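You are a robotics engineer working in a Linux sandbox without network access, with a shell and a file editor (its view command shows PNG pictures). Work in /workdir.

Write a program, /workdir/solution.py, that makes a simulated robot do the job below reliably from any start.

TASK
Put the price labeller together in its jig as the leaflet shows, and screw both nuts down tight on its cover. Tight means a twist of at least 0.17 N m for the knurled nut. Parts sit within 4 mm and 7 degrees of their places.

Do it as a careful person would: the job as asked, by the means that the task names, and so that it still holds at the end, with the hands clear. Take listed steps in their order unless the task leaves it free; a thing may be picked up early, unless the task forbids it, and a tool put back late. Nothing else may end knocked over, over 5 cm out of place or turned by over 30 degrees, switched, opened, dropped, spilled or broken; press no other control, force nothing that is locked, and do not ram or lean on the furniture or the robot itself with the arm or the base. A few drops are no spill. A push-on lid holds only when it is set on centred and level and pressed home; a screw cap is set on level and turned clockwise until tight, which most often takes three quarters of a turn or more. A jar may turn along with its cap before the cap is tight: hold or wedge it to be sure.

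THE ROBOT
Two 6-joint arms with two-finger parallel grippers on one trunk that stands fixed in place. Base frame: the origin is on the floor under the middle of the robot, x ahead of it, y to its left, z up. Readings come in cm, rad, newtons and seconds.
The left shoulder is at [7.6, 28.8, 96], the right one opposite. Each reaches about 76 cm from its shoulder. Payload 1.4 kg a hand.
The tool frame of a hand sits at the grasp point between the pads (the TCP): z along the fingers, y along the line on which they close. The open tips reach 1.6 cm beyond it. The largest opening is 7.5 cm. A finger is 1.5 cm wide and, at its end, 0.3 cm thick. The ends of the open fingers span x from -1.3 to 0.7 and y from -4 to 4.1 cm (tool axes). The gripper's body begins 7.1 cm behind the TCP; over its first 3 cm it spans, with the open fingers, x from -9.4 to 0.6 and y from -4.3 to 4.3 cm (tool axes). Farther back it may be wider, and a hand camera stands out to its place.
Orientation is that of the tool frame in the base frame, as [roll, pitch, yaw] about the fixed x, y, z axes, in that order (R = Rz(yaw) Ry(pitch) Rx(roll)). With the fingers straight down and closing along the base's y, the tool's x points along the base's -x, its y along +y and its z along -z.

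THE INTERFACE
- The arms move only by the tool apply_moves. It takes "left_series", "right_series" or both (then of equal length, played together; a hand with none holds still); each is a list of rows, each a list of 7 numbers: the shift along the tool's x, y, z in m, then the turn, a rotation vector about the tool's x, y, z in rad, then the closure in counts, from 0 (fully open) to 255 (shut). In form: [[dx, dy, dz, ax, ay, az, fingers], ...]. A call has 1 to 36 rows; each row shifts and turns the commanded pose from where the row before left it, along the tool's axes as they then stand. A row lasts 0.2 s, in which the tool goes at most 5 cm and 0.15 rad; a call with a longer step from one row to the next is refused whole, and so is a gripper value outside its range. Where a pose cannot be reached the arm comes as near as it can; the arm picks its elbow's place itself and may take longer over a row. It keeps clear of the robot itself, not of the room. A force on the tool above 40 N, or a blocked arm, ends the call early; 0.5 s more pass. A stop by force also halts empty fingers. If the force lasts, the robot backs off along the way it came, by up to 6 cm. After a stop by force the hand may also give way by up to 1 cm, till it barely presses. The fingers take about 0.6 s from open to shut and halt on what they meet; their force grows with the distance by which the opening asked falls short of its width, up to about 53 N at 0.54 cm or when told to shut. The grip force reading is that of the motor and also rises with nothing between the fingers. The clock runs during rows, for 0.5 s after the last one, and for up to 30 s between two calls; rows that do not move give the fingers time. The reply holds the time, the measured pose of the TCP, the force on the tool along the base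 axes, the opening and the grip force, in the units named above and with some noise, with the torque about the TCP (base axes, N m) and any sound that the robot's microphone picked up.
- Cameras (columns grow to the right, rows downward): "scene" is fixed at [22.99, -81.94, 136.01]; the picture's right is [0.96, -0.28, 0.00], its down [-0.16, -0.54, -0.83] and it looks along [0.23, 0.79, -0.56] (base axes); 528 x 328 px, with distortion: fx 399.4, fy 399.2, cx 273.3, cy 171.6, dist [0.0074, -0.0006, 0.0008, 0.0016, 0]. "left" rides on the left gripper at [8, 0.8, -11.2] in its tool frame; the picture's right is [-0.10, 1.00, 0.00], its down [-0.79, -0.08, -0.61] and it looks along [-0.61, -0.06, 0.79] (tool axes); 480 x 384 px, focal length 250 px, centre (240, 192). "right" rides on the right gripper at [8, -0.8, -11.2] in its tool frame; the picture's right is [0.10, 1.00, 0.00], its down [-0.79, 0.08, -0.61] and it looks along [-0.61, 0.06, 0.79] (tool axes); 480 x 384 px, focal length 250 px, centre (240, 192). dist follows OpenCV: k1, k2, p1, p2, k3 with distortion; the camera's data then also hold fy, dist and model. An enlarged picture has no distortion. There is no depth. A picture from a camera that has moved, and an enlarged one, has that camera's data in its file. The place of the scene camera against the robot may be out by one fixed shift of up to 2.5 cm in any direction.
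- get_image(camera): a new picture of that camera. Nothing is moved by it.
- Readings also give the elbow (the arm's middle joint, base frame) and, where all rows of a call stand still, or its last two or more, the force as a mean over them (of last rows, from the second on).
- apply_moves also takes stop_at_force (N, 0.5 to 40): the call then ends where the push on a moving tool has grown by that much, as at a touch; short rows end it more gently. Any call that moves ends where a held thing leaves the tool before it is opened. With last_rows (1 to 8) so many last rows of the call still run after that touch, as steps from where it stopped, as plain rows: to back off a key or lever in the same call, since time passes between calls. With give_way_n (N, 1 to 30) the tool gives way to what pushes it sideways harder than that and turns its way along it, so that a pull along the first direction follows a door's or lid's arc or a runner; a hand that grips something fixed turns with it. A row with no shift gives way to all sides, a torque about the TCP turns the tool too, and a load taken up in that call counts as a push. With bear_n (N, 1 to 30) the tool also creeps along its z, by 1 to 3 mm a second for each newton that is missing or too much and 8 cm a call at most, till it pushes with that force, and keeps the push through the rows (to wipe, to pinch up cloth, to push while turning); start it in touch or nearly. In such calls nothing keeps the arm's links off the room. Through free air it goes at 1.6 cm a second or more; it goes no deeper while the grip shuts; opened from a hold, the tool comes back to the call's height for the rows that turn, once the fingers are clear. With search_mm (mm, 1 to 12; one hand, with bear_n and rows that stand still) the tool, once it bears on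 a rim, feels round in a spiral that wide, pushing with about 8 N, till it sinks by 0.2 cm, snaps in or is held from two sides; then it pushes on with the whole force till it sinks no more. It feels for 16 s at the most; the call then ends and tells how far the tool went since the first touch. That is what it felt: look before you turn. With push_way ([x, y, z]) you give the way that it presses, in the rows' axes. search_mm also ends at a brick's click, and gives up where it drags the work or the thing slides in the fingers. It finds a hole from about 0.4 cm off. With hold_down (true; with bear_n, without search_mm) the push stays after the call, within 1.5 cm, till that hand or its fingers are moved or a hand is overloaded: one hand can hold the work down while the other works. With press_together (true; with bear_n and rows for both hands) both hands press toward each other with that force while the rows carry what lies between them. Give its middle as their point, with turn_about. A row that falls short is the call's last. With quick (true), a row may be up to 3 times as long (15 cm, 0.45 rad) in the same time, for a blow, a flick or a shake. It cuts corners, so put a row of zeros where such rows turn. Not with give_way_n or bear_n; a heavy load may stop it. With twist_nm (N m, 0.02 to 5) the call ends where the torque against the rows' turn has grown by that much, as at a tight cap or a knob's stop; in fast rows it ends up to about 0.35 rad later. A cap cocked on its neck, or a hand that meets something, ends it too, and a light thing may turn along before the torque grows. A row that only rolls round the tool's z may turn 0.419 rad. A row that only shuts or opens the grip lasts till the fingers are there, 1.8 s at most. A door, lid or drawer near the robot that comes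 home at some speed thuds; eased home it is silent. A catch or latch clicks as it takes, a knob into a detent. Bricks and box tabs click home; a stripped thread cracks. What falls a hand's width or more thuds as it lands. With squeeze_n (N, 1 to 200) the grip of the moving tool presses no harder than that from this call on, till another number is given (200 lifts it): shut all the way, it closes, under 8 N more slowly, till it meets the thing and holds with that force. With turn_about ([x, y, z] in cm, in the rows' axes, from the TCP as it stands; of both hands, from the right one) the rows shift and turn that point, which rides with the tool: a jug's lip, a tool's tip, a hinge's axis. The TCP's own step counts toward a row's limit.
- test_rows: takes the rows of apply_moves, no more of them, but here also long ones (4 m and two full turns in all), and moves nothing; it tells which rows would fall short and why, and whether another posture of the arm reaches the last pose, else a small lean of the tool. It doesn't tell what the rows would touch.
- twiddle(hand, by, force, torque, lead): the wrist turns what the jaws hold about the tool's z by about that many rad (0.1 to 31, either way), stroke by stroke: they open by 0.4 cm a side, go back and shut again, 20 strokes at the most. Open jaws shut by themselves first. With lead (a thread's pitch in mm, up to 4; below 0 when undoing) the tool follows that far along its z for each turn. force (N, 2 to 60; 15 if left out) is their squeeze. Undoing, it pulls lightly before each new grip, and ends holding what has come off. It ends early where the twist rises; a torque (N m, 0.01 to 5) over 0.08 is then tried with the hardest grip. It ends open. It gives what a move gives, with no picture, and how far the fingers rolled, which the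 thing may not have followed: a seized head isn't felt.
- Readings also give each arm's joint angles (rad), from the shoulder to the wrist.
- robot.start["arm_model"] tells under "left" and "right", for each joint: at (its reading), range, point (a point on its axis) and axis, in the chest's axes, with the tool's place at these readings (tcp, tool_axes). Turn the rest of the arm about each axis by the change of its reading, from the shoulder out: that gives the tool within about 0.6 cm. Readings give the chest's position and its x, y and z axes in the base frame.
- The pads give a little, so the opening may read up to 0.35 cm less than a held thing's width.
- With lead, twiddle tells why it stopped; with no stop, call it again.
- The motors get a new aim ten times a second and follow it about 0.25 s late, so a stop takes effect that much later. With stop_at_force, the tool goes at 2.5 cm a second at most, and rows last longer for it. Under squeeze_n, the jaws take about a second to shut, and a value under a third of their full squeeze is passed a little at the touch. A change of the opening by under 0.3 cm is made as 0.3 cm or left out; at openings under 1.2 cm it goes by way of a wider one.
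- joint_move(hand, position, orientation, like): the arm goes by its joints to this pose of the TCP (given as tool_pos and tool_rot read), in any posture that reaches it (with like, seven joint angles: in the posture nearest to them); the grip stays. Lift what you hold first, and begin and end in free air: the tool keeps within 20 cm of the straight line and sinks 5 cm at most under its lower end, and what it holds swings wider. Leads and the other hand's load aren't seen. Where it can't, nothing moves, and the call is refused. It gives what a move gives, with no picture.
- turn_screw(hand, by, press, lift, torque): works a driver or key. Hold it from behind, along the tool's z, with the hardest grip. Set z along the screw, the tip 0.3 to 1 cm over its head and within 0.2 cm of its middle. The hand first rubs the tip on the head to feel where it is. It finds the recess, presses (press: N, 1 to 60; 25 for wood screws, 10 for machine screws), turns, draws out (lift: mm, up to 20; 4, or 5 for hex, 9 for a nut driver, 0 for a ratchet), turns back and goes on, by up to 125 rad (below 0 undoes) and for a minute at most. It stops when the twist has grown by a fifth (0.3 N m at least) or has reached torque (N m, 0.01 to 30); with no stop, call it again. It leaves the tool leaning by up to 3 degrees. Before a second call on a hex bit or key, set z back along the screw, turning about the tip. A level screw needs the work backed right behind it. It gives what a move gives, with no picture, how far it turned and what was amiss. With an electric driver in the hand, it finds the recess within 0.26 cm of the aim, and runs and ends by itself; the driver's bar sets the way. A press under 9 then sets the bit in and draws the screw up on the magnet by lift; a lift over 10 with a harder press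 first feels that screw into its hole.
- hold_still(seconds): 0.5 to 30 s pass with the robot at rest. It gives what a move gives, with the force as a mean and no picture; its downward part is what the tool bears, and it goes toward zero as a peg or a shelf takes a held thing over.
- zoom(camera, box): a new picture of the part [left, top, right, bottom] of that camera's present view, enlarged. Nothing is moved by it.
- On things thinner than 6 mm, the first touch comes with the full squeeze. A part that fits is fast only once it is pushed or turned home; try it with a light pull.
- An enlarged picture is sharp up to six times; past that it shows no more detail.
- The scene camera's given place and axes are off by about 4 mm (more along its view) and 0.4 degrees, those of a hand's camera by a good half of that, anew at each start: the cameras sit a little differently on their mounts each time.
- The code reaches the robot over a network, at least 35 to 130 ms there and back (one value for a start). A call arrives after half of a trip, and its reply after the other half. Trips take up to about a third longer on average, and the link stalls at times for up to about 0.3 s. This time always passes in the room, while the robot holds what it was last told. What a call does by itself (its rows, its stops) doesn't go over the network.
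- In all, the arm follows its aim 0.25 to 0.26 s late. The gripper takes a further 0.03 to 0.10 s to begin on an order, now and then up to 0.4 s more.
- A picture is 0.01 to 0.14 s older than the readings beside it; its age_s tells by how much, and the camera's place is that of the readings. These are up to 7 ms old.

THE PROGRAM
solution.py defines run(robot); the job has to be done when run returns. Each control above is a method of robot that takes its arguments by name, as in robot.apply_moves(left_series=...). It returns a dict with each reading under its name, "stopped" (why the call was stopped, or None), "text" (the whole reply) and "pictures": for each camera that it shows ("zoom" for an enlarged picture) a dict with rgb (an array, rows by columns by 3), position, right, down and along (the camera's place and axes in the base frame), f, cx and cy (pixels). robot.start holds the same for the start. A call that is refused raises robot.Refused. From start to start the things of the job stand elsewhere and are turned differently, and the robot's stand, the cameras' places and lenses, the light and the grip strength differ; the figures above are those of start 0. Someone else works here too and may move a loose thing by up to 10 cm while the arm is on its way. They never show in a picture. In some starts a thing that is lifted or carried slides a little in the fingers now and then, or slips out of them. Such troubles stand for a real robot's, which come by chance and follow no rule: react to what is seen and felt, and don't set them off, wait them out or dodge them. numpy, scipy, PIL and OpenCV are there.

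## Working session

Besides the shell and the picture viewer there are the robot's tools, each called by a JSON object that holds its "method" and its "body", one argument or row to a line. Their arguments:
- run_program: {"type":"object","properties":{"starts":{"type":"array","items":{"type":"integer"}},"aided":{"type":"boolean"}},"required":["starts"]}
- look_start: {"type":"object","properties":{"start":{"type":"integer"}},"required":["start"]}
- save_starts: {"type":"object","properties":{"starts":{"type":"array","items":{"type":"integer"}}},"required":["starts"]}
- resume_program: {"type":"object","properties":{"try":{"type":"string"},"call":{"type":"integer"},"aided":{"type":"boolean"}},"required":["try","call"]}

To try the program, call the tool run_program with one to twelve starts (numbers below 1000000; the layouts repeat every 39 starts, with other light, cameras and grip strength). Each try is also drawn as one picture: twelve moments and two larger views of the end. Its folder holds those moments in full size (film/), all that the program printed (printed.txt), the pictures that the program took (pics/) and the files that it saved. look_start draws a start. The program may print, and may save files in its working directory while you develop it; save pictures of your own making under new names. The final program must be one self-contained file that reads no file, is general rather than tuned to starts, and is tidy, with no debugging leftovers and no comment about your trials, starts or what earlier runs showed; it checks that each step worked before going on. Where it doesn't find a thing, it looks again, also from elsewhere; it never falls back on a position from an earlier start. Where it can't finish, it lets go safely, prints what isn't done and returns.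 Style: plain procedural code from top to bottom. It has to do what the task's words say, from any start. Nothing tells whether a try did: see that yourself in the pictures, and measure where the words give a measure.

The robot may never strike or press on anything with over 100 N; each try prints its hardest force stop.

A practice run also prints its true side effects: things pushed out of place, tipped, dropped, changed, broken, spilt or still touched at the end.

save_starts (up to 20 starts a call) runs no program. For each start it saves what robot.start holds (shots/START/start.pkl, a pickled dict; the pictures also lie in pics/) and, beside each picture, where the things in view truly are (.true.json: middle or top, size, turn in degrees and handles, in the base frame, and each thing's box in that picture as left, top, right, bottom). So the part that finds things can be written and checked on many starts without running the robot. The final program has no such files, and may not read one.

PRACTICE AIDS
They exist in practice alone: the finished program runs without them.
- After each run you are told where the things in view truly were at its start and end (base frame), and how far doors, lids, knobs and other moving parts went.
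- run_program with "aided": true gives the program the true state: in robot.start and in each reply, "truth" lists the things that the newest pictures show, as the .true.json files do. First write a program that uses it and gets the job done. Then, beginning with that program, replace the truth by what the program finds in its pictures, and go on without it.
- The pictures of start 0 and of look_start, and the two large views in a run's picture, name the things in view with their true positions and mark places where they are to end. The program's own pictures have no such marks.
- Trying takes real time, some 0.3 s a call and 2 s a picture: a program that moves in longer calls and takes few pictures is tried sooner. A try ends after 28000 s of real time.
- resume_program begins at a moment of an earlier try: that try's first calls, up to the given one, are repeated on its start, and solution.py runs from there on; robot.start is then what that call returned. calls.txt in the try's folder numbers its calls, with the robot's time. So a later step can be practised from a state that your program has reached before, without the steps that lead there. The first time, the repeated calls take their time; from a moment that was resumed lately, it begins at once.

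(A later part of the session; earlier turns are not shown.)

{"method": "run_program", "body": {
  "starts": [30,31,32,33,34,35,36,37,38,120,133,150]
}}

```text
start 30: the program ran to its end; ended at 1682 s after 838 calls; force stops 0; side effects: none; picture: runs/048_start30/film.png
truly, at the start (base frame, cm): label roll middle [65.7, 30.5, 75.5], turned 126.0 degrees; feed wheel middle [68.7, 16.4, 75.0], turned -105.0 degrees; ink roller middle [30.5, -7.9, 75.0], turned 99.0 degrees; print head middle [47.0, 26.0, 75.9], turned -177.0 degrees; return spring middle [31.2, 1.0, 74.6], turned -8.0 degrees; squeeze lever middle [34.1, 30.3, 75.8], turned 60.0 degrees; labeller cover middle [46.9, -39.3, 76.1], turned 11.0 degrees; knurled nut middle [32.3, -13.3, 74.6], turned -46.0 degrees; knurled nut middle [39.6, -3.1, 74.6], turned -42.0 degrees; labeller jig middle [51.0, -9.0, 75.2], turned -90.0 degrees; labeller case middle [51.2, -8.9, 77.3], turned -90.0 degrees; labeller parts board middle [48.5, 21.0, 75.2], turned -90.0 degrees; cover board middle [46.9, -40.2, 74.8], turned -84.0 degrees
truly, at the end (base frame, cm): label roll middle [52.6, -7.4, 76.8], turned 94.0 degrees; feed wheel middle [48.5, -3.8, 76.7], turned -65.0 degrees; print head middle [52.5, -1.4, 76.8], turned -90.0 degrees; squeeze lever middle [47.5, -13.9, 76.7], turned -89.0 degrees; labeller cover middle [51.2, -9.1, 78.4], turned -90.0 degrees; knurled nut middle [52.5, -19.3, 79.0], turned -69.0 degrees; knurled nut middle [54.7, 1.5, 79.0], turned -41.0 degrees; cover board middle [46.9, -40.2, 74.8], turned -84.0 degrees; labeller parts board middle [48.5, 21.0, 75.2], turned -90.0 degrees
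truly, parts that move: yellow display tray left inner wall turns from 90 (shut) to 0 (open) degrees: 0 at the start, 0 to 0 on the way, 0 at the end; yellow display tray left back ear turns from 90 (shut) to 0 (open) degrees: 0 at the start, 0 to 0 on the way, 0 at the end; yellow display tray left wall top turns from 90 (shut) to 0 (open) degrees: 0 at the start, 0 to 0 on the way, 0 at the end; yellow display tray left outer wall turns from 90 (shut) to 0 (open) degrees: 0 at the start, 0 to 0 on the way, 0 at the end; yellow display tray left front ear turns from 90 (shut) to 0 (open) degrees: 0 at the start, 0 to 0 on the way, 0 at the end
The labeller is put together and both nuts are tight.

start 31: the program ran to its end; ended at 1739 s after 835 calls; force stops 0; side effects: none; picture: runs/048_start31/film.png
truly, at the start (base frame, cm): label roll middle [32.1, 23.2, 75.9], turned 107.0 degrees; feed wheel middle [73.1, 17.3, 75.0], turned 91.0 degrees; ink roller middle [24.5, -21.0, 75.0], turned 139.0 degrees; print head middle [44.0, 19.7, 75.9], turned -42.0 degrees; return spring middle [38.1, 5.2, 75.1], turned 80.0 degrees; squeeze lever middle [31.1, -3.8, 75.0], turned -109.0 degrees; labeller cover middle [39.3, -47.7, 76.1], turned -166.0 degrees; knurled nut middle [34.7, -16.2, 74.6], turned -41.0 degrees; knurled nut middle [34.7, -28.5, 74.6], turned -37.0 degrees; labeller parts board middle [41.2, 16.8, 75.2], turned -82.0 degrees; labeller case middle [46.2, -13.9, 77.3], turned -90.0 degrees; labeller jig middle [46.0, -14.0, 75.2], turned -90.0 degrees; cover board middle [43.5, -44.0, 74.8], turned -90.0 degrees
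truly, at the end (base frame, cm): feed wheel middle [43.3, -8.7, 76.7], turned 85.0 degrees; print head middle [47.3, -6.3, 76.8], turned -90.0 degrees; return spring middle [47.6, -19.4, 77.3], turned 90.0 degrees; squeeze lever middle [42.5, -18.7, 76.7], turned -90.0 degrees; labeller cover middle [46.2, -13.9, 78.4], turned -90.0 degrees; knurled nut middle [49.5, -3.3, 79.0], turned -47.0 degrees; knurled nut middle [47.6, -24.2, 79.0], turned -37.0 degrees; cover board middle [43.5, -44.0, 74.8], turned -90.0 degrees; labeller parts board middle [41.2, 16.8, 75.2], turned -82.0 degrees; small floor cleaner bottle middle [61.6, 49.0, 82.9], turned -100.0 degrees; small toilet cleaner bottle middle [61.6, 40.1, 82.9], turned 78.0 degrees; cistern block box middle [56.0, -63.5, 78.1], turned -86.0 degrees; small bathroom cleaner bottle middle [61.6, 57.8, 82.9], turned 96.0 degrees; labeller jig middle [46.0, -14.0, 75.2], turned -90.0 degrees
truly, parts that move: yellow display tray left inner wall turns from 90 (shut) to 0 (open) degrees: 0 at the start, 0 to 0 on the way, 0 at the end; yellow display tray left wall top turns from 90 (shut) to 0 (open) degrees: 0 at the start, 0 to 0 on the way, 0 at the end; yellow display tray left outer wall turns from 90 (shut) to 0 (open) degrees: 0 at the start, 0 to 0 on the way, 0 at the end; yellow display tray left back ear turns from 90 (shut) to 0 (open) degrees: 0 at the start, 0 to 0 on the way, 0 at the end; yellow display tray left front ear turns from 90 (shut) to 0 (open) degrees: 0 at the start, 0 to 0 on the way, 0 at the end
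The labeller is put together and both nuts are tight.

start 32: the program ran to its end; ended at 1782 s after 856 calls; force stops 0; side effects: none; picture: runs/048_start32/film.png
truly, at the start (base frame, cm): label roll middle [48.6, 24.0, 75.9], turned 176.0 degrees; feed wheel middle [25.6, 21.6, 75.0], turned -53.0 degrees; ink roller middle [66.8, 30.1, 75.0], turned -147.0 degrees; print head middle [45.0, 30.5, 75.9], turned -90.0 degrees; return spring middle [30.6, 41.3, 74.6], turned 6.0 degrees; squeeze lever middle [36.4, 16.8, 75.8], turned -152.0 degrees; labeller cover middle [40.9, -39.4, 76.1], turned -77.0 degrees; knurled nut middle [33.1, -11.1, 74.6], turned -25.0 degrees; knurled nut middle [28.4, -5.7, 74.6], turned -139.0 degrees; labeller parts board middle [43.5, 26.0, 75.2], turned -90.0 degrees; labeller case middle [46.2, -3.9, 77.3], turned -90.0 degrees; labeller jig middle [46.0, -4.0, 75.2], turned -90.0 degrees; small toilet cleaner bottle middle [61.6, 50.1, 82.9], turned 78.0 degrees; bleach ticket middle [48.6, 57.2, 77.1], turned -90.0 degrees; labeller leaflet middle [72.7, -1.9, 87.3], turned -97.0 degrees; cover board middle [43.8, -37.3, 74.8], turned -88.0 degrees
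truly, at the end (base frame, cm): label roll middle [47.7, -2.3, 76.8], turned 155.0 degrees; ink roller middle [43.4, 5.3, 76.7], turned 174.0 degrees; print head middle [47.4, 3.7, 76.8], turned -90.0 degrees; squeeze lever middle [42.5, -8.8, 76.7], turned -89.0 degrees; labeller cover middle [46.1, -4.0, 78.4], turned -90.0 degrees; knurled nut middle [47.6, -14.2, 79.0], turned -53.0 degrees; knurled nut middle [49.6, 6.6, 79.0], turned -105.0 degrees; cover board middle [43.8, -37.3, 74.8], turned -88.0 degrees; bleach ticket middle [48.6, 57.2, 77.1], turned -90.0 degrees; labeller parts board middle [43.5, 26.0, 75.2], turned -90.0 degrees; toilet cleaner ticket middle [53.4, 57.2, 77.1], turned -90.0 degrees; bathroom cleaner ticket middle [48.6, 66.8, 77.1], turned -90.0 degrees; ticket board middle [51.0, 62.0, 75.0], turned -90.0 degrees; cistern block box middle [56.0, -53.5, 78.1], turned -86.0 degrees; small toilet cleaner bottle middle [61.6, 50.1, 82.9], turned 78.0 degrees; floor cleaner ticket middle [53.4, 66.8, 77.1], turned -90.0 degrees
truly, parts that move: yellow display tray left inner wall turns from 90 (shut) to 0 (open) degrees: 0 at the start, 0 to 0 on the way, 0 at the end; yellow display tray left outer wall turns from 90 (shut) to 0 (open) degrees: 0 at the start, 0 to 0 on the way, 0 at the end; yellow display tray left front ear turns from 90 (shut) to 0 (open) degrees: 0 at the start, 0 to 0 on the way, 0 at the end; yellow display tray left back ear turns from 90 (shut) to 0 (open) degrees: 0 at the start, 0 to 0 on the way, 0 at the end; yellow display tray left wall top turns from 90 (shut) to 0 (open) degrees: 0 at the start, 0 to 0 on the way, 0 at the end
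The labeller is put together and both nuts are tight.

start 33: the program ran to its end; ended at 1863 s after 911 calls; force stops 0; side effects: none; picture: runs/048_start33/film.png
truly, at the start (base frame, cm): label roll middle [64.3, 37.9, 75.1], turned -65.0 degrees; feed wheel middle [27.7, 10.9, 75.0], turned 47.0 degrees; ink roller middle [31.3, 6.3, 75.0], turned 102.0 degrees; print head middle [46.3, 35.0, 75.9], turned -85.0 degrees; return spring middle [27.5, 23.2, 74.6], turned 104.0 degrees; squeeze lever middle [27.2, 43.0, 75.6], turned 52.0 degrees; labeller cover middle [40.2, -27.6, 76.1], turned -15.0 degrees; knurled nut middle [34.0, 13.7, 74.6], turned 114.0 degrees; knurled nut middle [30.4, -3.0, 74.6], turned -4.0 degrees; labeller parts board middle [43.4, 38.1, 75.2], turned -90.0 degrees; labeller case middle [46.2, 6.1, 77.3], turned -90.0 degrees; labeller jig middle [46.0, 6.0, 75.2], turned -90.0 degrees; cover board middle [41.1, -24.4, 74.8], turned -105.0 degrees; labeller leaflet middle [71.3, 8.6, 87.3], turned -89.0 degrees
truly, at the end (base frame, cm): label roll middle [47.6, 7.7, 76.8], turned -104.0 degrees; squeeze lever middle [42.5, 1.2, 76.7], turned -89.0 degrees; labeller cover middle [46.1, 6.0, 78.4], turned -90.0 degrees; knurled nut middle [49.5, 16.6, 79.0], turned 78.0 degrees; knurled nut middle [47.6, -4.2, 79.0], turned -34.0 degrees; labeller parts board middle [43.4, 38.1, 75.2], turned -90.0 degrees; cover board middle [41.1, -24.4, 74.8], turned -105.0 degrees; cistern block box middle [56.0, -43.5, 78.1], turned -86.0 degrees; bleach ticket middle [48.6, 67.2, 77.1], turned -90.0 degrees; toilet cleaner ticket middle [53.4, 67.2, 77.1], turned -90.0 degrees; small toilet cleaner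 bottle middle [61.6, 60.1, 82.9], turned 78.0 degrees
truly, parts that move: yellow display tray left front ear turns from 90 (shut) to 0 (open) degrees: 0 at the start, 0 to 0 on the way, 0 at the end; yellow display tray left inner wall turns from 90 (shut) to 0 (open) degrees: 0 at the start, 0 to 0 on the way, 0 at the end; yellow display tray left wall top turns from 90 (shut) to 0 (open) degrees: 0 at the start, 0 to 0 on the way, 0 at the end; yellow display tray left outer wall turns from 90 (shut) to 0 (open) degrees: 0 at the start, 0 to 0 on the way, 0 at the end
The labeller is put together and both nuts are tight.

start 34: the program ran to its end; ended at 563 s after 311 calls; force stops 0; side effects: none; picture: runs/048_start34/film.png
truly, at the start (base frame, cm): label roll middle [64.1, 14.6, 75.1], turned -98.0 degrees; feed wheel middle [45.6, 6.1, 75.8], turned 81.0 degrees; ink roller middle [28.6, 6.8, 75.8], turned -45.0 degrees; print head middle [38.8, 13.3, 75.9], turned -30.0 degrees; return spring middle [31.0, 25.1, 75.4], turned 102.0 degrees; squeeze lever middle [21.7, 22.8, 75.6], turned -70.0 degrees; labeller cover middle [35.6, -44.0, 76.1], turned 155.0 degrees; knurled nut middle [22.8, -17.0, 74.6], turned 57.0 degrees; knurled nut middle [51.6, -7.4, 74.6], turned 74.0 degrees; labeller case middle [41.2, -13.9, 77.3], turned -90.0 degrees; labeller jig middle [41.0, -14.0, 75.2], turned -90.0 degrees; labeller parts board middle [37.5, 15.3, 75.2], turned -89.0 degrees; cover board middle [37.6, -43.5, 74.8], turned -89.0 degrees; labeller leaflet middle [67.0, -18.1, 87.3], turned -82.0 degrees
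truly, at the end (base frame, cm): label roll middle [64.1, 14.6, 75.1], turned -98.0 degrees; feed wheel middle [38.4, -8.7, 76.7], turned 88.0 degrees; print head middle [42.4, -6.3, 76.8], turned -90.0 degrees; return spring middle [31.0, 25.1, 75.4], turned 102.0 degrees; squeeze lever middle [21.7, 22.8, 75.6], turned -70.0 degrees; labeller cover middle [35.6, -44.0, 76.1], turned 155.0 degrees; knurled nut middle [22.8, -17.0, 74.6], turned 57.0 degrees; knurled nut middle [51.6, -7.4, 74.6], turned 74.0 degrees; cover board middle [37.6, -43.5, 74.8], turned -89.0 degrees; bleach ticket middle [43.6, 47.2, 77.1], turned -90.0 degrees; cistern block box middle [51.0, -63.5, 78.1], turned -86.0 degrees; labeller parts board middle [37.5, 15.3, 75.2], turned -89.0 degrees; labeller jig middle [41.0, -14.0, 75.2], turned -90.0 degrees; ticket board middle [46.0, 52.0, 75.0], turned -90.0 degrees; labeller case middle [41.2, -13.9, 77.3], turned -90.0 degrees
truly, parts that move: yellow display tray left inner wall turns from 90 (shut) to 0 (open) degrees: 0 at the start, 0 to 0 on the way, 0 at the end
Not done: the lever is not in its place, and the later steps are not done.

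start 35: the program ran to its end; ended at 1812 s after 863 calls; force stops 0; side effects: none; picture: runs/048_start35/film.png
truly, at the start (base frame, cm): label roll middle [69.8, 22.6, 75.7], turned -30.0 degrees; feed wheel middle [33.1, 16.9, 75.0], turned -113.0 degrees; ink roller middle [40.6, -6.5, 75.0], turned 19.0 degrees; print head middle [54.7, 23.9, 75.9], turned -19.0 degrees; return spring middle [40.3, 8.3, 74.6], turned 3.0 degrees; squeeze lever middle [35.1, 27.0, 75.0], turned -101.0 degrees; labeller cover middle [51.9, -44.0, 76.1], turned -1.0 degrees; knurled nut middle [50.5, -26.5, 74.6], turned 19.0 degrees; knurled nut middle [38.0, -32.3, 75.4], turned 107.0 degrees; labeller jig middle [56.0, -9.0, 75.2], turned -90.0 degrees; cover board middle [52.0, -40.7, 74.8], turned -91.0 degrees; labeller case middle [56.2, -8.9, 77.3], turned -90.0 degrees; bleach ticket middle [58.6, 52.2, 77.1], turned -90.0 degrees; labeller parts board middle [53.5, 21.0, 75.2], turned -90.0 degrees; bathroom cleaner ticket middle [58.6, 61.8, 77.1], turned -90.0 degrees; toilet cleaner ticket middle [63.4, 52.2, 77.1], turned -90.0 degrees
truly, at the end (base frame, cm): label roll middle [57.6, -7.2, 76.8], turned -60.0 degrees; ink roller middle [53.4, 0.3, 76.7], turned 11.0 degrees; print head middle [57.4, -1.3, 76.8], turned -90.0 degrees; return spring middle [57.6, -14.5, 77.3], turned -90.0 degrees; squeeze lever middle [52.4, -13.8, 76.7], turned -90.0 degrees; labeller cover middle [56.2, -9.1, 78.4], turned -90.0 degrees; knurled nut middle [59.5, 1.6, 79.0], turned 31.0 degrees; knurled nut middle [57.6, -19.2, 79.0], turned 111.0 degrees; cover board middle [52.0, -40.7, 74.8], turned -91.0 degrees; bleach ticket middle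 [58.6, 52.2, 77.1], turned -90.0 degrees; labeller parts board middle [53.5, 21.0, 75.2], turned -90.0 degrees
truly, parts that move: yellow display tray left inner wall turns from 90 (shut) to 0 (open) degrees: 0 at the start, 0 to 0 on the way, 0 at the end; yellow display tray left wall top turns from 90 (shut) to 0 (open) degrees: 0 at the start, 0 to 0 on the way, 0 at the end; yellow display tray left front ear turns from 90 (shut) to 0 (open) degrees: 0 at the start, 0 to 0 on the way, 0 at the end; yellow display tray left outer wall turns from 90 (shut) to 0 (open) degrees: 0 at the start, 0 to 0 on the way, 0 at the end
The labeller is put together and both nuts are tight.

start 36: the program ran to its end; ended at 1035 s after 534 calls; force stops 0; side effects: none; picture: runs/048_start36/film.png
truly, at the start (base frame, cm): label roll middle [28.2, 15.2, 75.1], turned -173.0 degrees; feed wheel middle [33.1, 26.8, 75.8], turned 70.0 degrees; ink roller middle [39.1, 23.5, 75.8], turned -152.0 degrees; print head middle [35.4, 34.3, 75.9], turned -116.0 degrees; return spring middle [19.6, 13.9, 74.6], turned 127.0 degrees; squeeze lever middle [22.7, 41.1, 75.7], turned -19.0 degrees; labeller cover middle [40.4, -28.6, 76.1], turned 10.0 degrees; knurled nut middle [27.6, -2.8, 74.6], turned -173.0 degrees; knurled nut middle [52.3, -10.8, 74.6], turned -21.0 degrees; labeller parts board middle [37.4, 33.8, 75.2], turned -99.0 degrees; labeller case middle [41.2, 6.1, 77.3], turned -90.0 degrees; labeller jig middle [41.0, 6.0, 75.2], turned -90.0 degrees; cover board middle [34.2, -24.7, 74.8], turned -84.0 degrees; labeller leaflet middle [69.7, 9.1, 87.3], turned -80.0 degrees
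truly, at the end (base frame, cm): label roll middle [28.2, 15.2, 75.1], turned -173.0 degrees; feed wheel middle [38.4, 11.3, 76.7], turned 67.0 degrees; ink roller middle [38.4, 15.4, 76.7], turned -163.0 degrees; print head middle [42.4, 13.7, 76.8], turned -90.0 degrees; return spring middle [19.6, 13.9, 74.6], turned 127.0 degrees; squeeze lever middle [37.4, 1.2, 76.7], turned -90.0 degrees; labeller cover middle [40.4, -28.6, 76.1], turned 10.0 degrees; knurled nut middle [27.6, -2.8, 74.6], turned -173.0 degrees; knurled nut middle [52.3, -10.8, 74.6], turned -21.0 degrees; labeller parts board middle [37.4, 33.8, 75.2], turned -99.0 degrees; cover board middle [34.2, -24.7, 74.8], turned -84.0 degrees; cistern block box middle [51.0, -43.5, 78.1], turned -86.0 degrees; yellow display tray left front ear middle [46.1, -58.9, 74.1], turned to 0.0 degrees (shut 90.0, open 0.0); bleach ticket middle [43.6, 67.2, 77.1], turned -90.0 degrees; small toilet cleaner bottle middle [56.6, 60.1, 82.9], turned 78.0 degrees; toilet cleaner ticket middle [48.4, 67.2, 77.1], turned -90.0 degrees
truly, parts that move: yellow display tray left front ear turns from 90 (shut) to 0 (open) degrees: 0 at the start, 0 to 0 on the way, 0 at the end; yellow display tray left inner wall turns from 90 (shut) to 0 (open) degrees: 0 at the start, 0 to 0 on the way, 0 at the end; yellow display tray left wall top turns from 90 (shut) to 0 (open) degrees: 0 at the start, 0 to 0 on the way, 0 at the end; yellow display tray left outer wall turns from 90 (shut) to 0 (open) degrees: 0 at the start, 0 to 0 on the way, 0 at the end
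Not done: the spring is not in its place, and the later steps are not done.

start 37: the program ran to its end; ended at 1747 s after 824 calls; force stops 0; side effects: none; picture: runs/048_start37/film.png
truly, at the start (base frame, cm): label roll middle [50.5, 32.2, 75.6], turned 163.0 degrees; feed wheel middle [70.4, 12.8, 75.0], turned -3.0 degrees; ink roller middle [28.1, -7.4, 75.0], turned 122.0 degrees; print head middle [37.1, 20.1, 75.9], turned 129.0 degrees; return spring middle [26.6, 4.5, 74.6], turned -86.0 degrees; squeeze lever middle [24.5, 18.1, 75.8], turned -115.0 degrees; labeller cover middle [36.7, -43.2, 76.1], turned -1.0 degrees; knurled nut middle [21.3, -18.5, 74.6], turned 109.0 degrees; knurled nut middle [31.1, -23.5, 74.6], turned -83.0 degrees; labeller parts board middle [36.5, 21.9, 75.2], turned -97.0 degrees; labeller case middle [41.2, -8.9, 77.3], turned -90.0 degrees; labeller jig middle [41.0, -9.0, 75.2], turned -90.0 degrees; cover board middle [36.8, -39.9, 74.8], turned -91.0 degrees; labeller leaflet middle [66.1, -12.4, 87.3], turned -92.0 degrees
truly, at the end (base frame, cm): label roll middle [42.6, -7.2, 76.8], turned 50.0 degrees; feed wheel middle [38.4, -3.7, 76.7], turned 29.0 degrees; squeeze lever middle [37.5, -13.7, 76.7], turned -89.0 degrees; labeller cover middle [41.2, -8.9, 78.4], turned -90.0 degrees; knurled nut middle [44.7, 1.6, 79.0], turned 169.0 degrees; knurled nut middle [42.6, -19.2, 79.0], turned -88.0 degrees; cover board middle [36.8, -39.9, 74.8], turned -91.0 degrees; bleach ticket middle [43.6, 52.2, 77.1], turned -90.0 degrees; toilet cleaner ticket middle [48.4, 52.2, 77.1], turned -90.0 degrees; bathroom cleaner ticket middle [43.6, 61.8, 77.1], turned -90.0 degrees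; labeller parts board middle [36.5, 21.9, 75.2], turned -97.0 degrees; ticket board middle [46.0, 57.0, 75.0], turned -90.0 degrees; small toilet cleaner bottle middle [56.6, 45.1, 82.9], turned 78.0 degrees; floor cleaner ticket middle [48.4, 61.8, 77.1], turned -90.0 degrees; cistern block box middle [51.0, -58.5, 78.1], turned -86.0 degrees; small floor cleaner bottle middle [56.6, 54.0, 82.9], turned -100.0 degrees
truly, parts that move: yellow display tray left outer wall turns from 90 (shut) to 0 (open) degrees: 0 at the start, 0 to 0 on the way, 0 at the end; yellow display tray left inner wall turns from 90 (shut) to 0 (open) degrees: 0 at the start, 0 to 0 on the way, 0 at the end; yellow display tray left wall top turns from 90 (shut) to 0 (open) degrees: 0 at the start, 0 to 0 on the way, 0 at the end; yellow display tray left front ear turns from 90 (shut) to 0 (open) degrees: 0 at the start, 0 to 0 on the way, 0 at the end
The labeller is put together and both nuts are tight.

start 38: the program ran to its end; ended at 1857 s after 885 calls; force stops 0; side effects: none; picture: runs/048_start38/film.png
truly, at the start (base frame, cm): label roll middle [49.4, 35.5, 75.1], turned 139.0 degrees; feed wheel middle [29.6, 19.0, 75.0], turned -116.0 degrees; ink roller middle [39.7, -0.6, 75.0], turned 6.0 degrees; print head middle [50.0, 25.5, 75.9], turned -90.0 degrees; return spring middle [54.3, 18.5, 75.4], turned 158.0 degrees; squeeze lever middle [35.6, 25.3, 75.8], turned -177.0 degrees; labeller cover middle [48.3, -41.2, 76.1], turned -1.0 degrees; knurled nut middle [37.8, -10.3, 74.6], turned -169.0 degrees; knurled nut middle [42.9, -29.1, 75.4], turned -161.0 degrees; labeller parts board middle [48.5, 21.0, 75.2], turned -90.0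 degrees; labeller jig middle [51.0, -9.0, 75.2], turned -90.0 degrees; labeller case middle [51.2, -8.9, 77.3], turned -90.0 degrees; cover board middle [48.4, -37.9, 74.8], turned -91.0 degrees
truly, at the end (base frame, cm): ink roller middle [48.3, 0.4, 76.7], turned 22.0 degrees; print head middle [52.3, -1.2, 76.8], turned -90.0 degrees; return spring middle [52.6, -14.5, 77.3], turned -90.0 degrees; squeeze lever middle [47.3, -13.7, 76.7], turned -91.0 degrees; labeller cover middle [51.1, -8.8, 78.4], turned -90.0 degrees; knurled nut middle [54.5, 1.7, 79.0], turned -171.0 degrees; knurled nut middle [52.6, -19.1, 79.0], turned 157.0 degrees; cover board middle [48.4, -37.9, 74.8], turned -91.0 degrees; bleach ticket middle [53.6, 52.2, 77.1], turned -90.0 degrees; labeller parts board middle [48.5, 21.0, 75.2], turned -90.0 degrees; toilet cleaner ticket middle [58.4, 52.2, 77.1], turned -90.0 degrees; ticket board middle [56.0, 57.0, 75.0], turned -90.0 degrees
truly, parts that move: yellow display tray left inner wall turns from 90 (shut) to 0 (open) degrees: 0 at the start, 0 to 0 on the way, 0 at the end; yellow display tray left outer wall turns from 90 (shut) to 0 (open) degrees: 0 at the start, 0 to 0 on the way, 0 at the end; yellow display tray left back ear turns from 90 (shut) to 0 (open) degrees: 0 at the start, 0 to 0 on the way, 0 at the end; yellow display tray left wall top turns from 90 (shut) to 0 (open) degrees: 0 at the start, 0 to 0 on the way, 0 at the end; yellow display tray left front ear turns from 90 (shut) to 0 (open) degrees: 0 at the start, 0 to 0 on the way, 0 at the end
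The labeller is put together and both nuts are tight.

start 120: the program ran to its end; ended at 1861 s after 941 calls; force stops 0; side effects: none; picture: runs/048_start120/film.png
truly, at the start (base frame, cm): label roll middle [38.6, 16.1, 75.9], turned 85.0 degrees; feed wheel middle [69.0, 29.5, 75.0], turned -58.0 degrees; ink roller middle [43.9, 19.3, 75.8], turned 87.0 degrees; print head middle [50.8, 22.9, 75.9], turned -167.0 degrees; return spring middle [35.4, 28.8, 75.4], turned 59.0 degrees; squeeze lever middle [29.3, 30.9, 75.0], turned 101.0 degrees; labeller cover middle [47.7, -36.6, 76.1], turned 180.0 degrees; knurled nut middle [49.5, -20.7, 74.6], turned 2.0 degrees; knurled nut middle [41.3, -23.8, 75.2], turned -64.0 degrees; labeller jig middle [51.0, -4.0, 75.2], turned -90.0 degrees; labeller case middle [51.2, -3.9, 77.3], turned -90.0 degrees; labeller parts board middle [48.5, 26.0, 75.2], turned -90.0 degrees; cover board middle [47.6, -34.5, 74.8], turned -93.0 degrees
truly, at the end (base frame, cm): label roll middle [52.5, -2.4, 76.8], turned 59.0 degrees; feed wheel middle [48.4, 1.2, 76.7], turned -72.0 degrees; ink roller middle [48.3, 5.2, 76.7], turned 29.0 degrees; print head middle [52.4, 3.6, 76.8], turned -89.0 degrees; squeeze lever middle [47.5, -8.8, 76.7], turned -89.0 degrees; labeller cover middle [51.2, -4.0, 78.4], turned -90.0 degrees; knurled nut middle [54.5, 6.6, 79.0], turned 32.0 degrees; knurled nut middle [52.6, -14.3, 79.0], turned -144.0 degrees; cover board middle [47.6, -34.5, 74.8], turned -93.0 degrees; labeller parts board middle [48.5, 26.0, 75.2], turned -90.0 degrees; bleach ticket middle [53.6, 57.2, 77.1], turned -90.0 degrees; toilet cleaner ticket middle [58.4, 57.2, 77.1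], turned -90.0 degrees; ticket board middle [56.0, 62.0, 75.0], turned -90.0 degrees; cistern block box middle [61.0, -53.5, 78.1], turned -86.0 degrees
truly, parts that move: yellow display tray left inner wall turns from 90 (shut) to 0 (open) degrees: 0 at the start, 0 to 0 on the way, 0 at the end; yellow display tray left wall top turns from 90 (shut) to 0 (open) degrees: 0 at the start, 0 to 0 on the way, 0 at the end; yellow display tray left outer wall turns from 90 (shut) to 0 (open) degrees: 0 at the start, 0 to 0 on the way, 0 at the end; yellow display tray left front ear turns from 90 (shut) to 0 (open) degrees: 0 at the start, 0 to 0 on the way, 0 at the end; yellow display tray left back ear turns from 90 (shut) to 0 (open) degrees: 0 at the start, 0 to 0 on the way, 0 at the end
The labeller is put together and both nuts are tight.

start 133: the program ran to its end; ended at 1797 s after 848 calls; force stops 0; side effects: none; picture: runs/048_start133/film.png
truly, at the start (base frame, cm): label roll middle [70.6, 39.6, 75.1], turned 115.0 degrees; feed wheel middle [23.4, 7.3, 75.0], turned 137.0 degrees; ink roller middle [38.0, 35.9, 75.8], turned -130.0 degrees; print head middle [47.3, 31.6, 75.9], turned 95.0 degrees; return spring middle [59.8, 26.0, 74.6], turned -103.0 degrees; squeeze lever middle [24.3, 33.7, 75.0], turned 103.0 degrees; labeller cover middle [41.9, -32.5, 76.1], turned 6.0 degrees; knurled nut middle [40.3, -22.4, 75.4], turned -107.0 degrees; knurled nut middle [30.2, -3.5, 74.6], turned -80.0 degrees; labeller parts board middle [43.5, 31.0, 75.2], turned -90.0 degrees; labeller jig middle [46.0, 1.0, 75.2], turned -90.0 degrees; labeller case middle [46.2, 1.1, 77.3], turned -90.0 degrees; cover board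 middle [41.6, -29.2, 74.8], turned -84.0 degrees
truly, at the end (base frame, cm): label roll middle [47.5, 2.8, 76.8], turned 71.0 degrees; print head middle [47.3, 8.8, 76.8], turned -90.0 degrees; return spring middle [47.5, -4.4, 77.3], turned -90.0 degrees; squeeze lever middle [42.4, -3.7, 76.7], turned -90.0 degrees; labeller cover middle [46.2, 1.2, 78.4], turned -90.0 degrees; knurled nut middle [47.6, -9.1, 79.0], turned -90.0 degrees; knurled nut middle [49.5, 11.7, 79.0], turned -50.0 degrees; cover board middle [41.6, -29.2, 74.8], turned -84.0 degrees; labeller parts board middle [43.5, 31.0, 75.2], turned -90.0 degrees; cistern block box middle [56.0, -48.5, 78.1], turned -86.0 degrees; yellow display tray left front ear middle [51.1, -63.9, 74.1], turned to 0.0 degrees (shut 90.0, open 0.0); small toilet cleaner bottle middle [61.6, 55.1, 82.9], turned 78.0 degrees; cistern block box middle [65.0, -48.0, 78.1], turned -96.0 degrees; yellow display tray left inner wall middle [60.5, -58.1, 74.1], turned to 0.0 degrees (shut 90.0, open 0.0)
truly, parts that move: yellow display tray left front ear turns from 90 (shut) to 0 (open) degrees: 0 at the start, 0 to 0 on the way, 0 at the end; yellow display tray left inner wall turns from 90 (shut) to 0 (open) degrees: 0 at the start, 0 to 0 on the way, 0 at the end; yellow display tray left outer wall turns from 90 (shut) to 0 (open) degrees: 0 at the start, 0 to 0 on the way, 0 at the end; yellow display tray left back ear turns from 90 (shut) to 0 (open) degrees: 0 at the start, 0 to 0 on the way, 0 at the end; yellow display tray left wall top turns from 90 (shut) to 0 (open) degrees: 0 at the start, 0 to 0 on the way, 0 at the end
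The labeller is put together and both nuts are tight.

start 150: the program ran to its end; ended at 1702 s after 804 calls; force stops 0; side effects: none; picture: runs/048_start150/film.png
truly, at the start (base frame, cm): label roll middle [64.3, 37.9, 75.1], turned -65.0 degrees; feed wheel middle [27.7, 10.9, 75.0], turned 47.0 degrees; ink roller middle [31.3, 6.3, 75.0], turned 102.0 degrees; print head middle [46.3, 35.0, 75.9], turned -85.0 degrees; return spring middle [27.5, 23.2, 74.6], turned 104.0 degrees; squeeze lever middle [27.2, 43.0, 75.6], turned 52.0 degrees; labeller cover middle [40.2, -27.6, 76.1], turned -15.0 degrees; knurled nut middle [34.0, 13.7, 74.6], turned 114.0 degrees; knurled nut middle [30.4, -3.0, 74.6], turned -4.0 degrees; labeller parts board middle [43.4, 38.1, 75.2], turned -90.0 degrees; labeller case middle [46.2, 6.1, 77.3], turned -90.0 degrees; labeller jig middle [46.0, 6.0, 75.2], turned -90.0 degrees; cover board middle [41.1, -24.4, 74.8], turned -105.0 degrees; labeller leaflet middle [71.3, 8.6, 87.3], turned -89.0 degrees
truly, at the end (base frame, cm): label roll middle [47.7, 7.7, 76.8], turned -98.0 degrees; squeeze lever middle [42.5, 1.2, 76.7], turned -89.0 degrees; labeller cover middle [46.2, 6.1, 78.4], turned -90.0 degrees; knurled nut middle [49.6, 16.6, 79.0], turned 177.0 degrees; knurled nut middle [47.6, -4.2, 79.0], turned -26.0 degrees; labeller parts board middle [43.4, 38.1, 75.2], turned -90.0 degrees; cover board middle [41.1, -24.4, 74.8], turned -105.0 degrees; cistern block box middle [56.0, -43.5, 78.1], turned -86.0 degrees; yellow display tray left front ear middle [51.1, -58.9, 74.1], turned to 0.0 degrees (shut 90.0, open 0.0); bleach ticket middle [48.6, 67.2, 77.1], turned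 -90.0 degrees; toilet cleaner ticket middle [53.4, 67.2, 77.1], turned -90.0 degrees; small toilet cleaner bottle middle [61.6, 60.1, 82.9], turned 78.0 degrees
truly, parts that move: yellow display tray left inner wall turns from 90 (shut) to 0 (open) degrees: 0 at the start, 0 to 0 on the way, 0 at the end; yellow display tray left front ear turns from 90 (shut) to 0 (open) degrees: 0 at the start, 0 to 0 on the way, 0 at the end; yellow display tray left outer wall turns from 90 (shut) to 0 (open) degrees: 0 at the start, 0 to 0 on the way, 0 at the end; yellow display tray left back ear turns from 90 (shut) to 0 (open) degrees: 0 at the start, 0 to 0 on the way, 0 at the end; yellow display tray left wall top turns from 90 (shut) to 0 (open) degrees: 0 at the start, 0 to 0 on the way, 0 at the end
The labeller is put together and both nuts are tight.
```

```bash
cd /workdir; for s in 34 36; do echo == $s; cat runs/048_start$s/printed.txt; ls runs/048_start$s/pics | wc -l; done; wc -l src/*.py
```

```text
== 34
Not done: the lever is not in its place, and the later steps are not done.
292
== 36
Not done: the spring is not in its place, and the later steps are not done.
442
   211 src/a_geometry.py
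   211 src/b_shapes.py
   154 src/c_fit.py
    38 src/c_room.py
   316 src/d_arm.py
   123 src/e_jig.py
   574 src/f_find.py
   280 src/g_plan.py
   327 src/h_do.py
   116 src/i_nuts.py
    43 src/y_scene.py
    58 src/z_run.py
  2451 total
```

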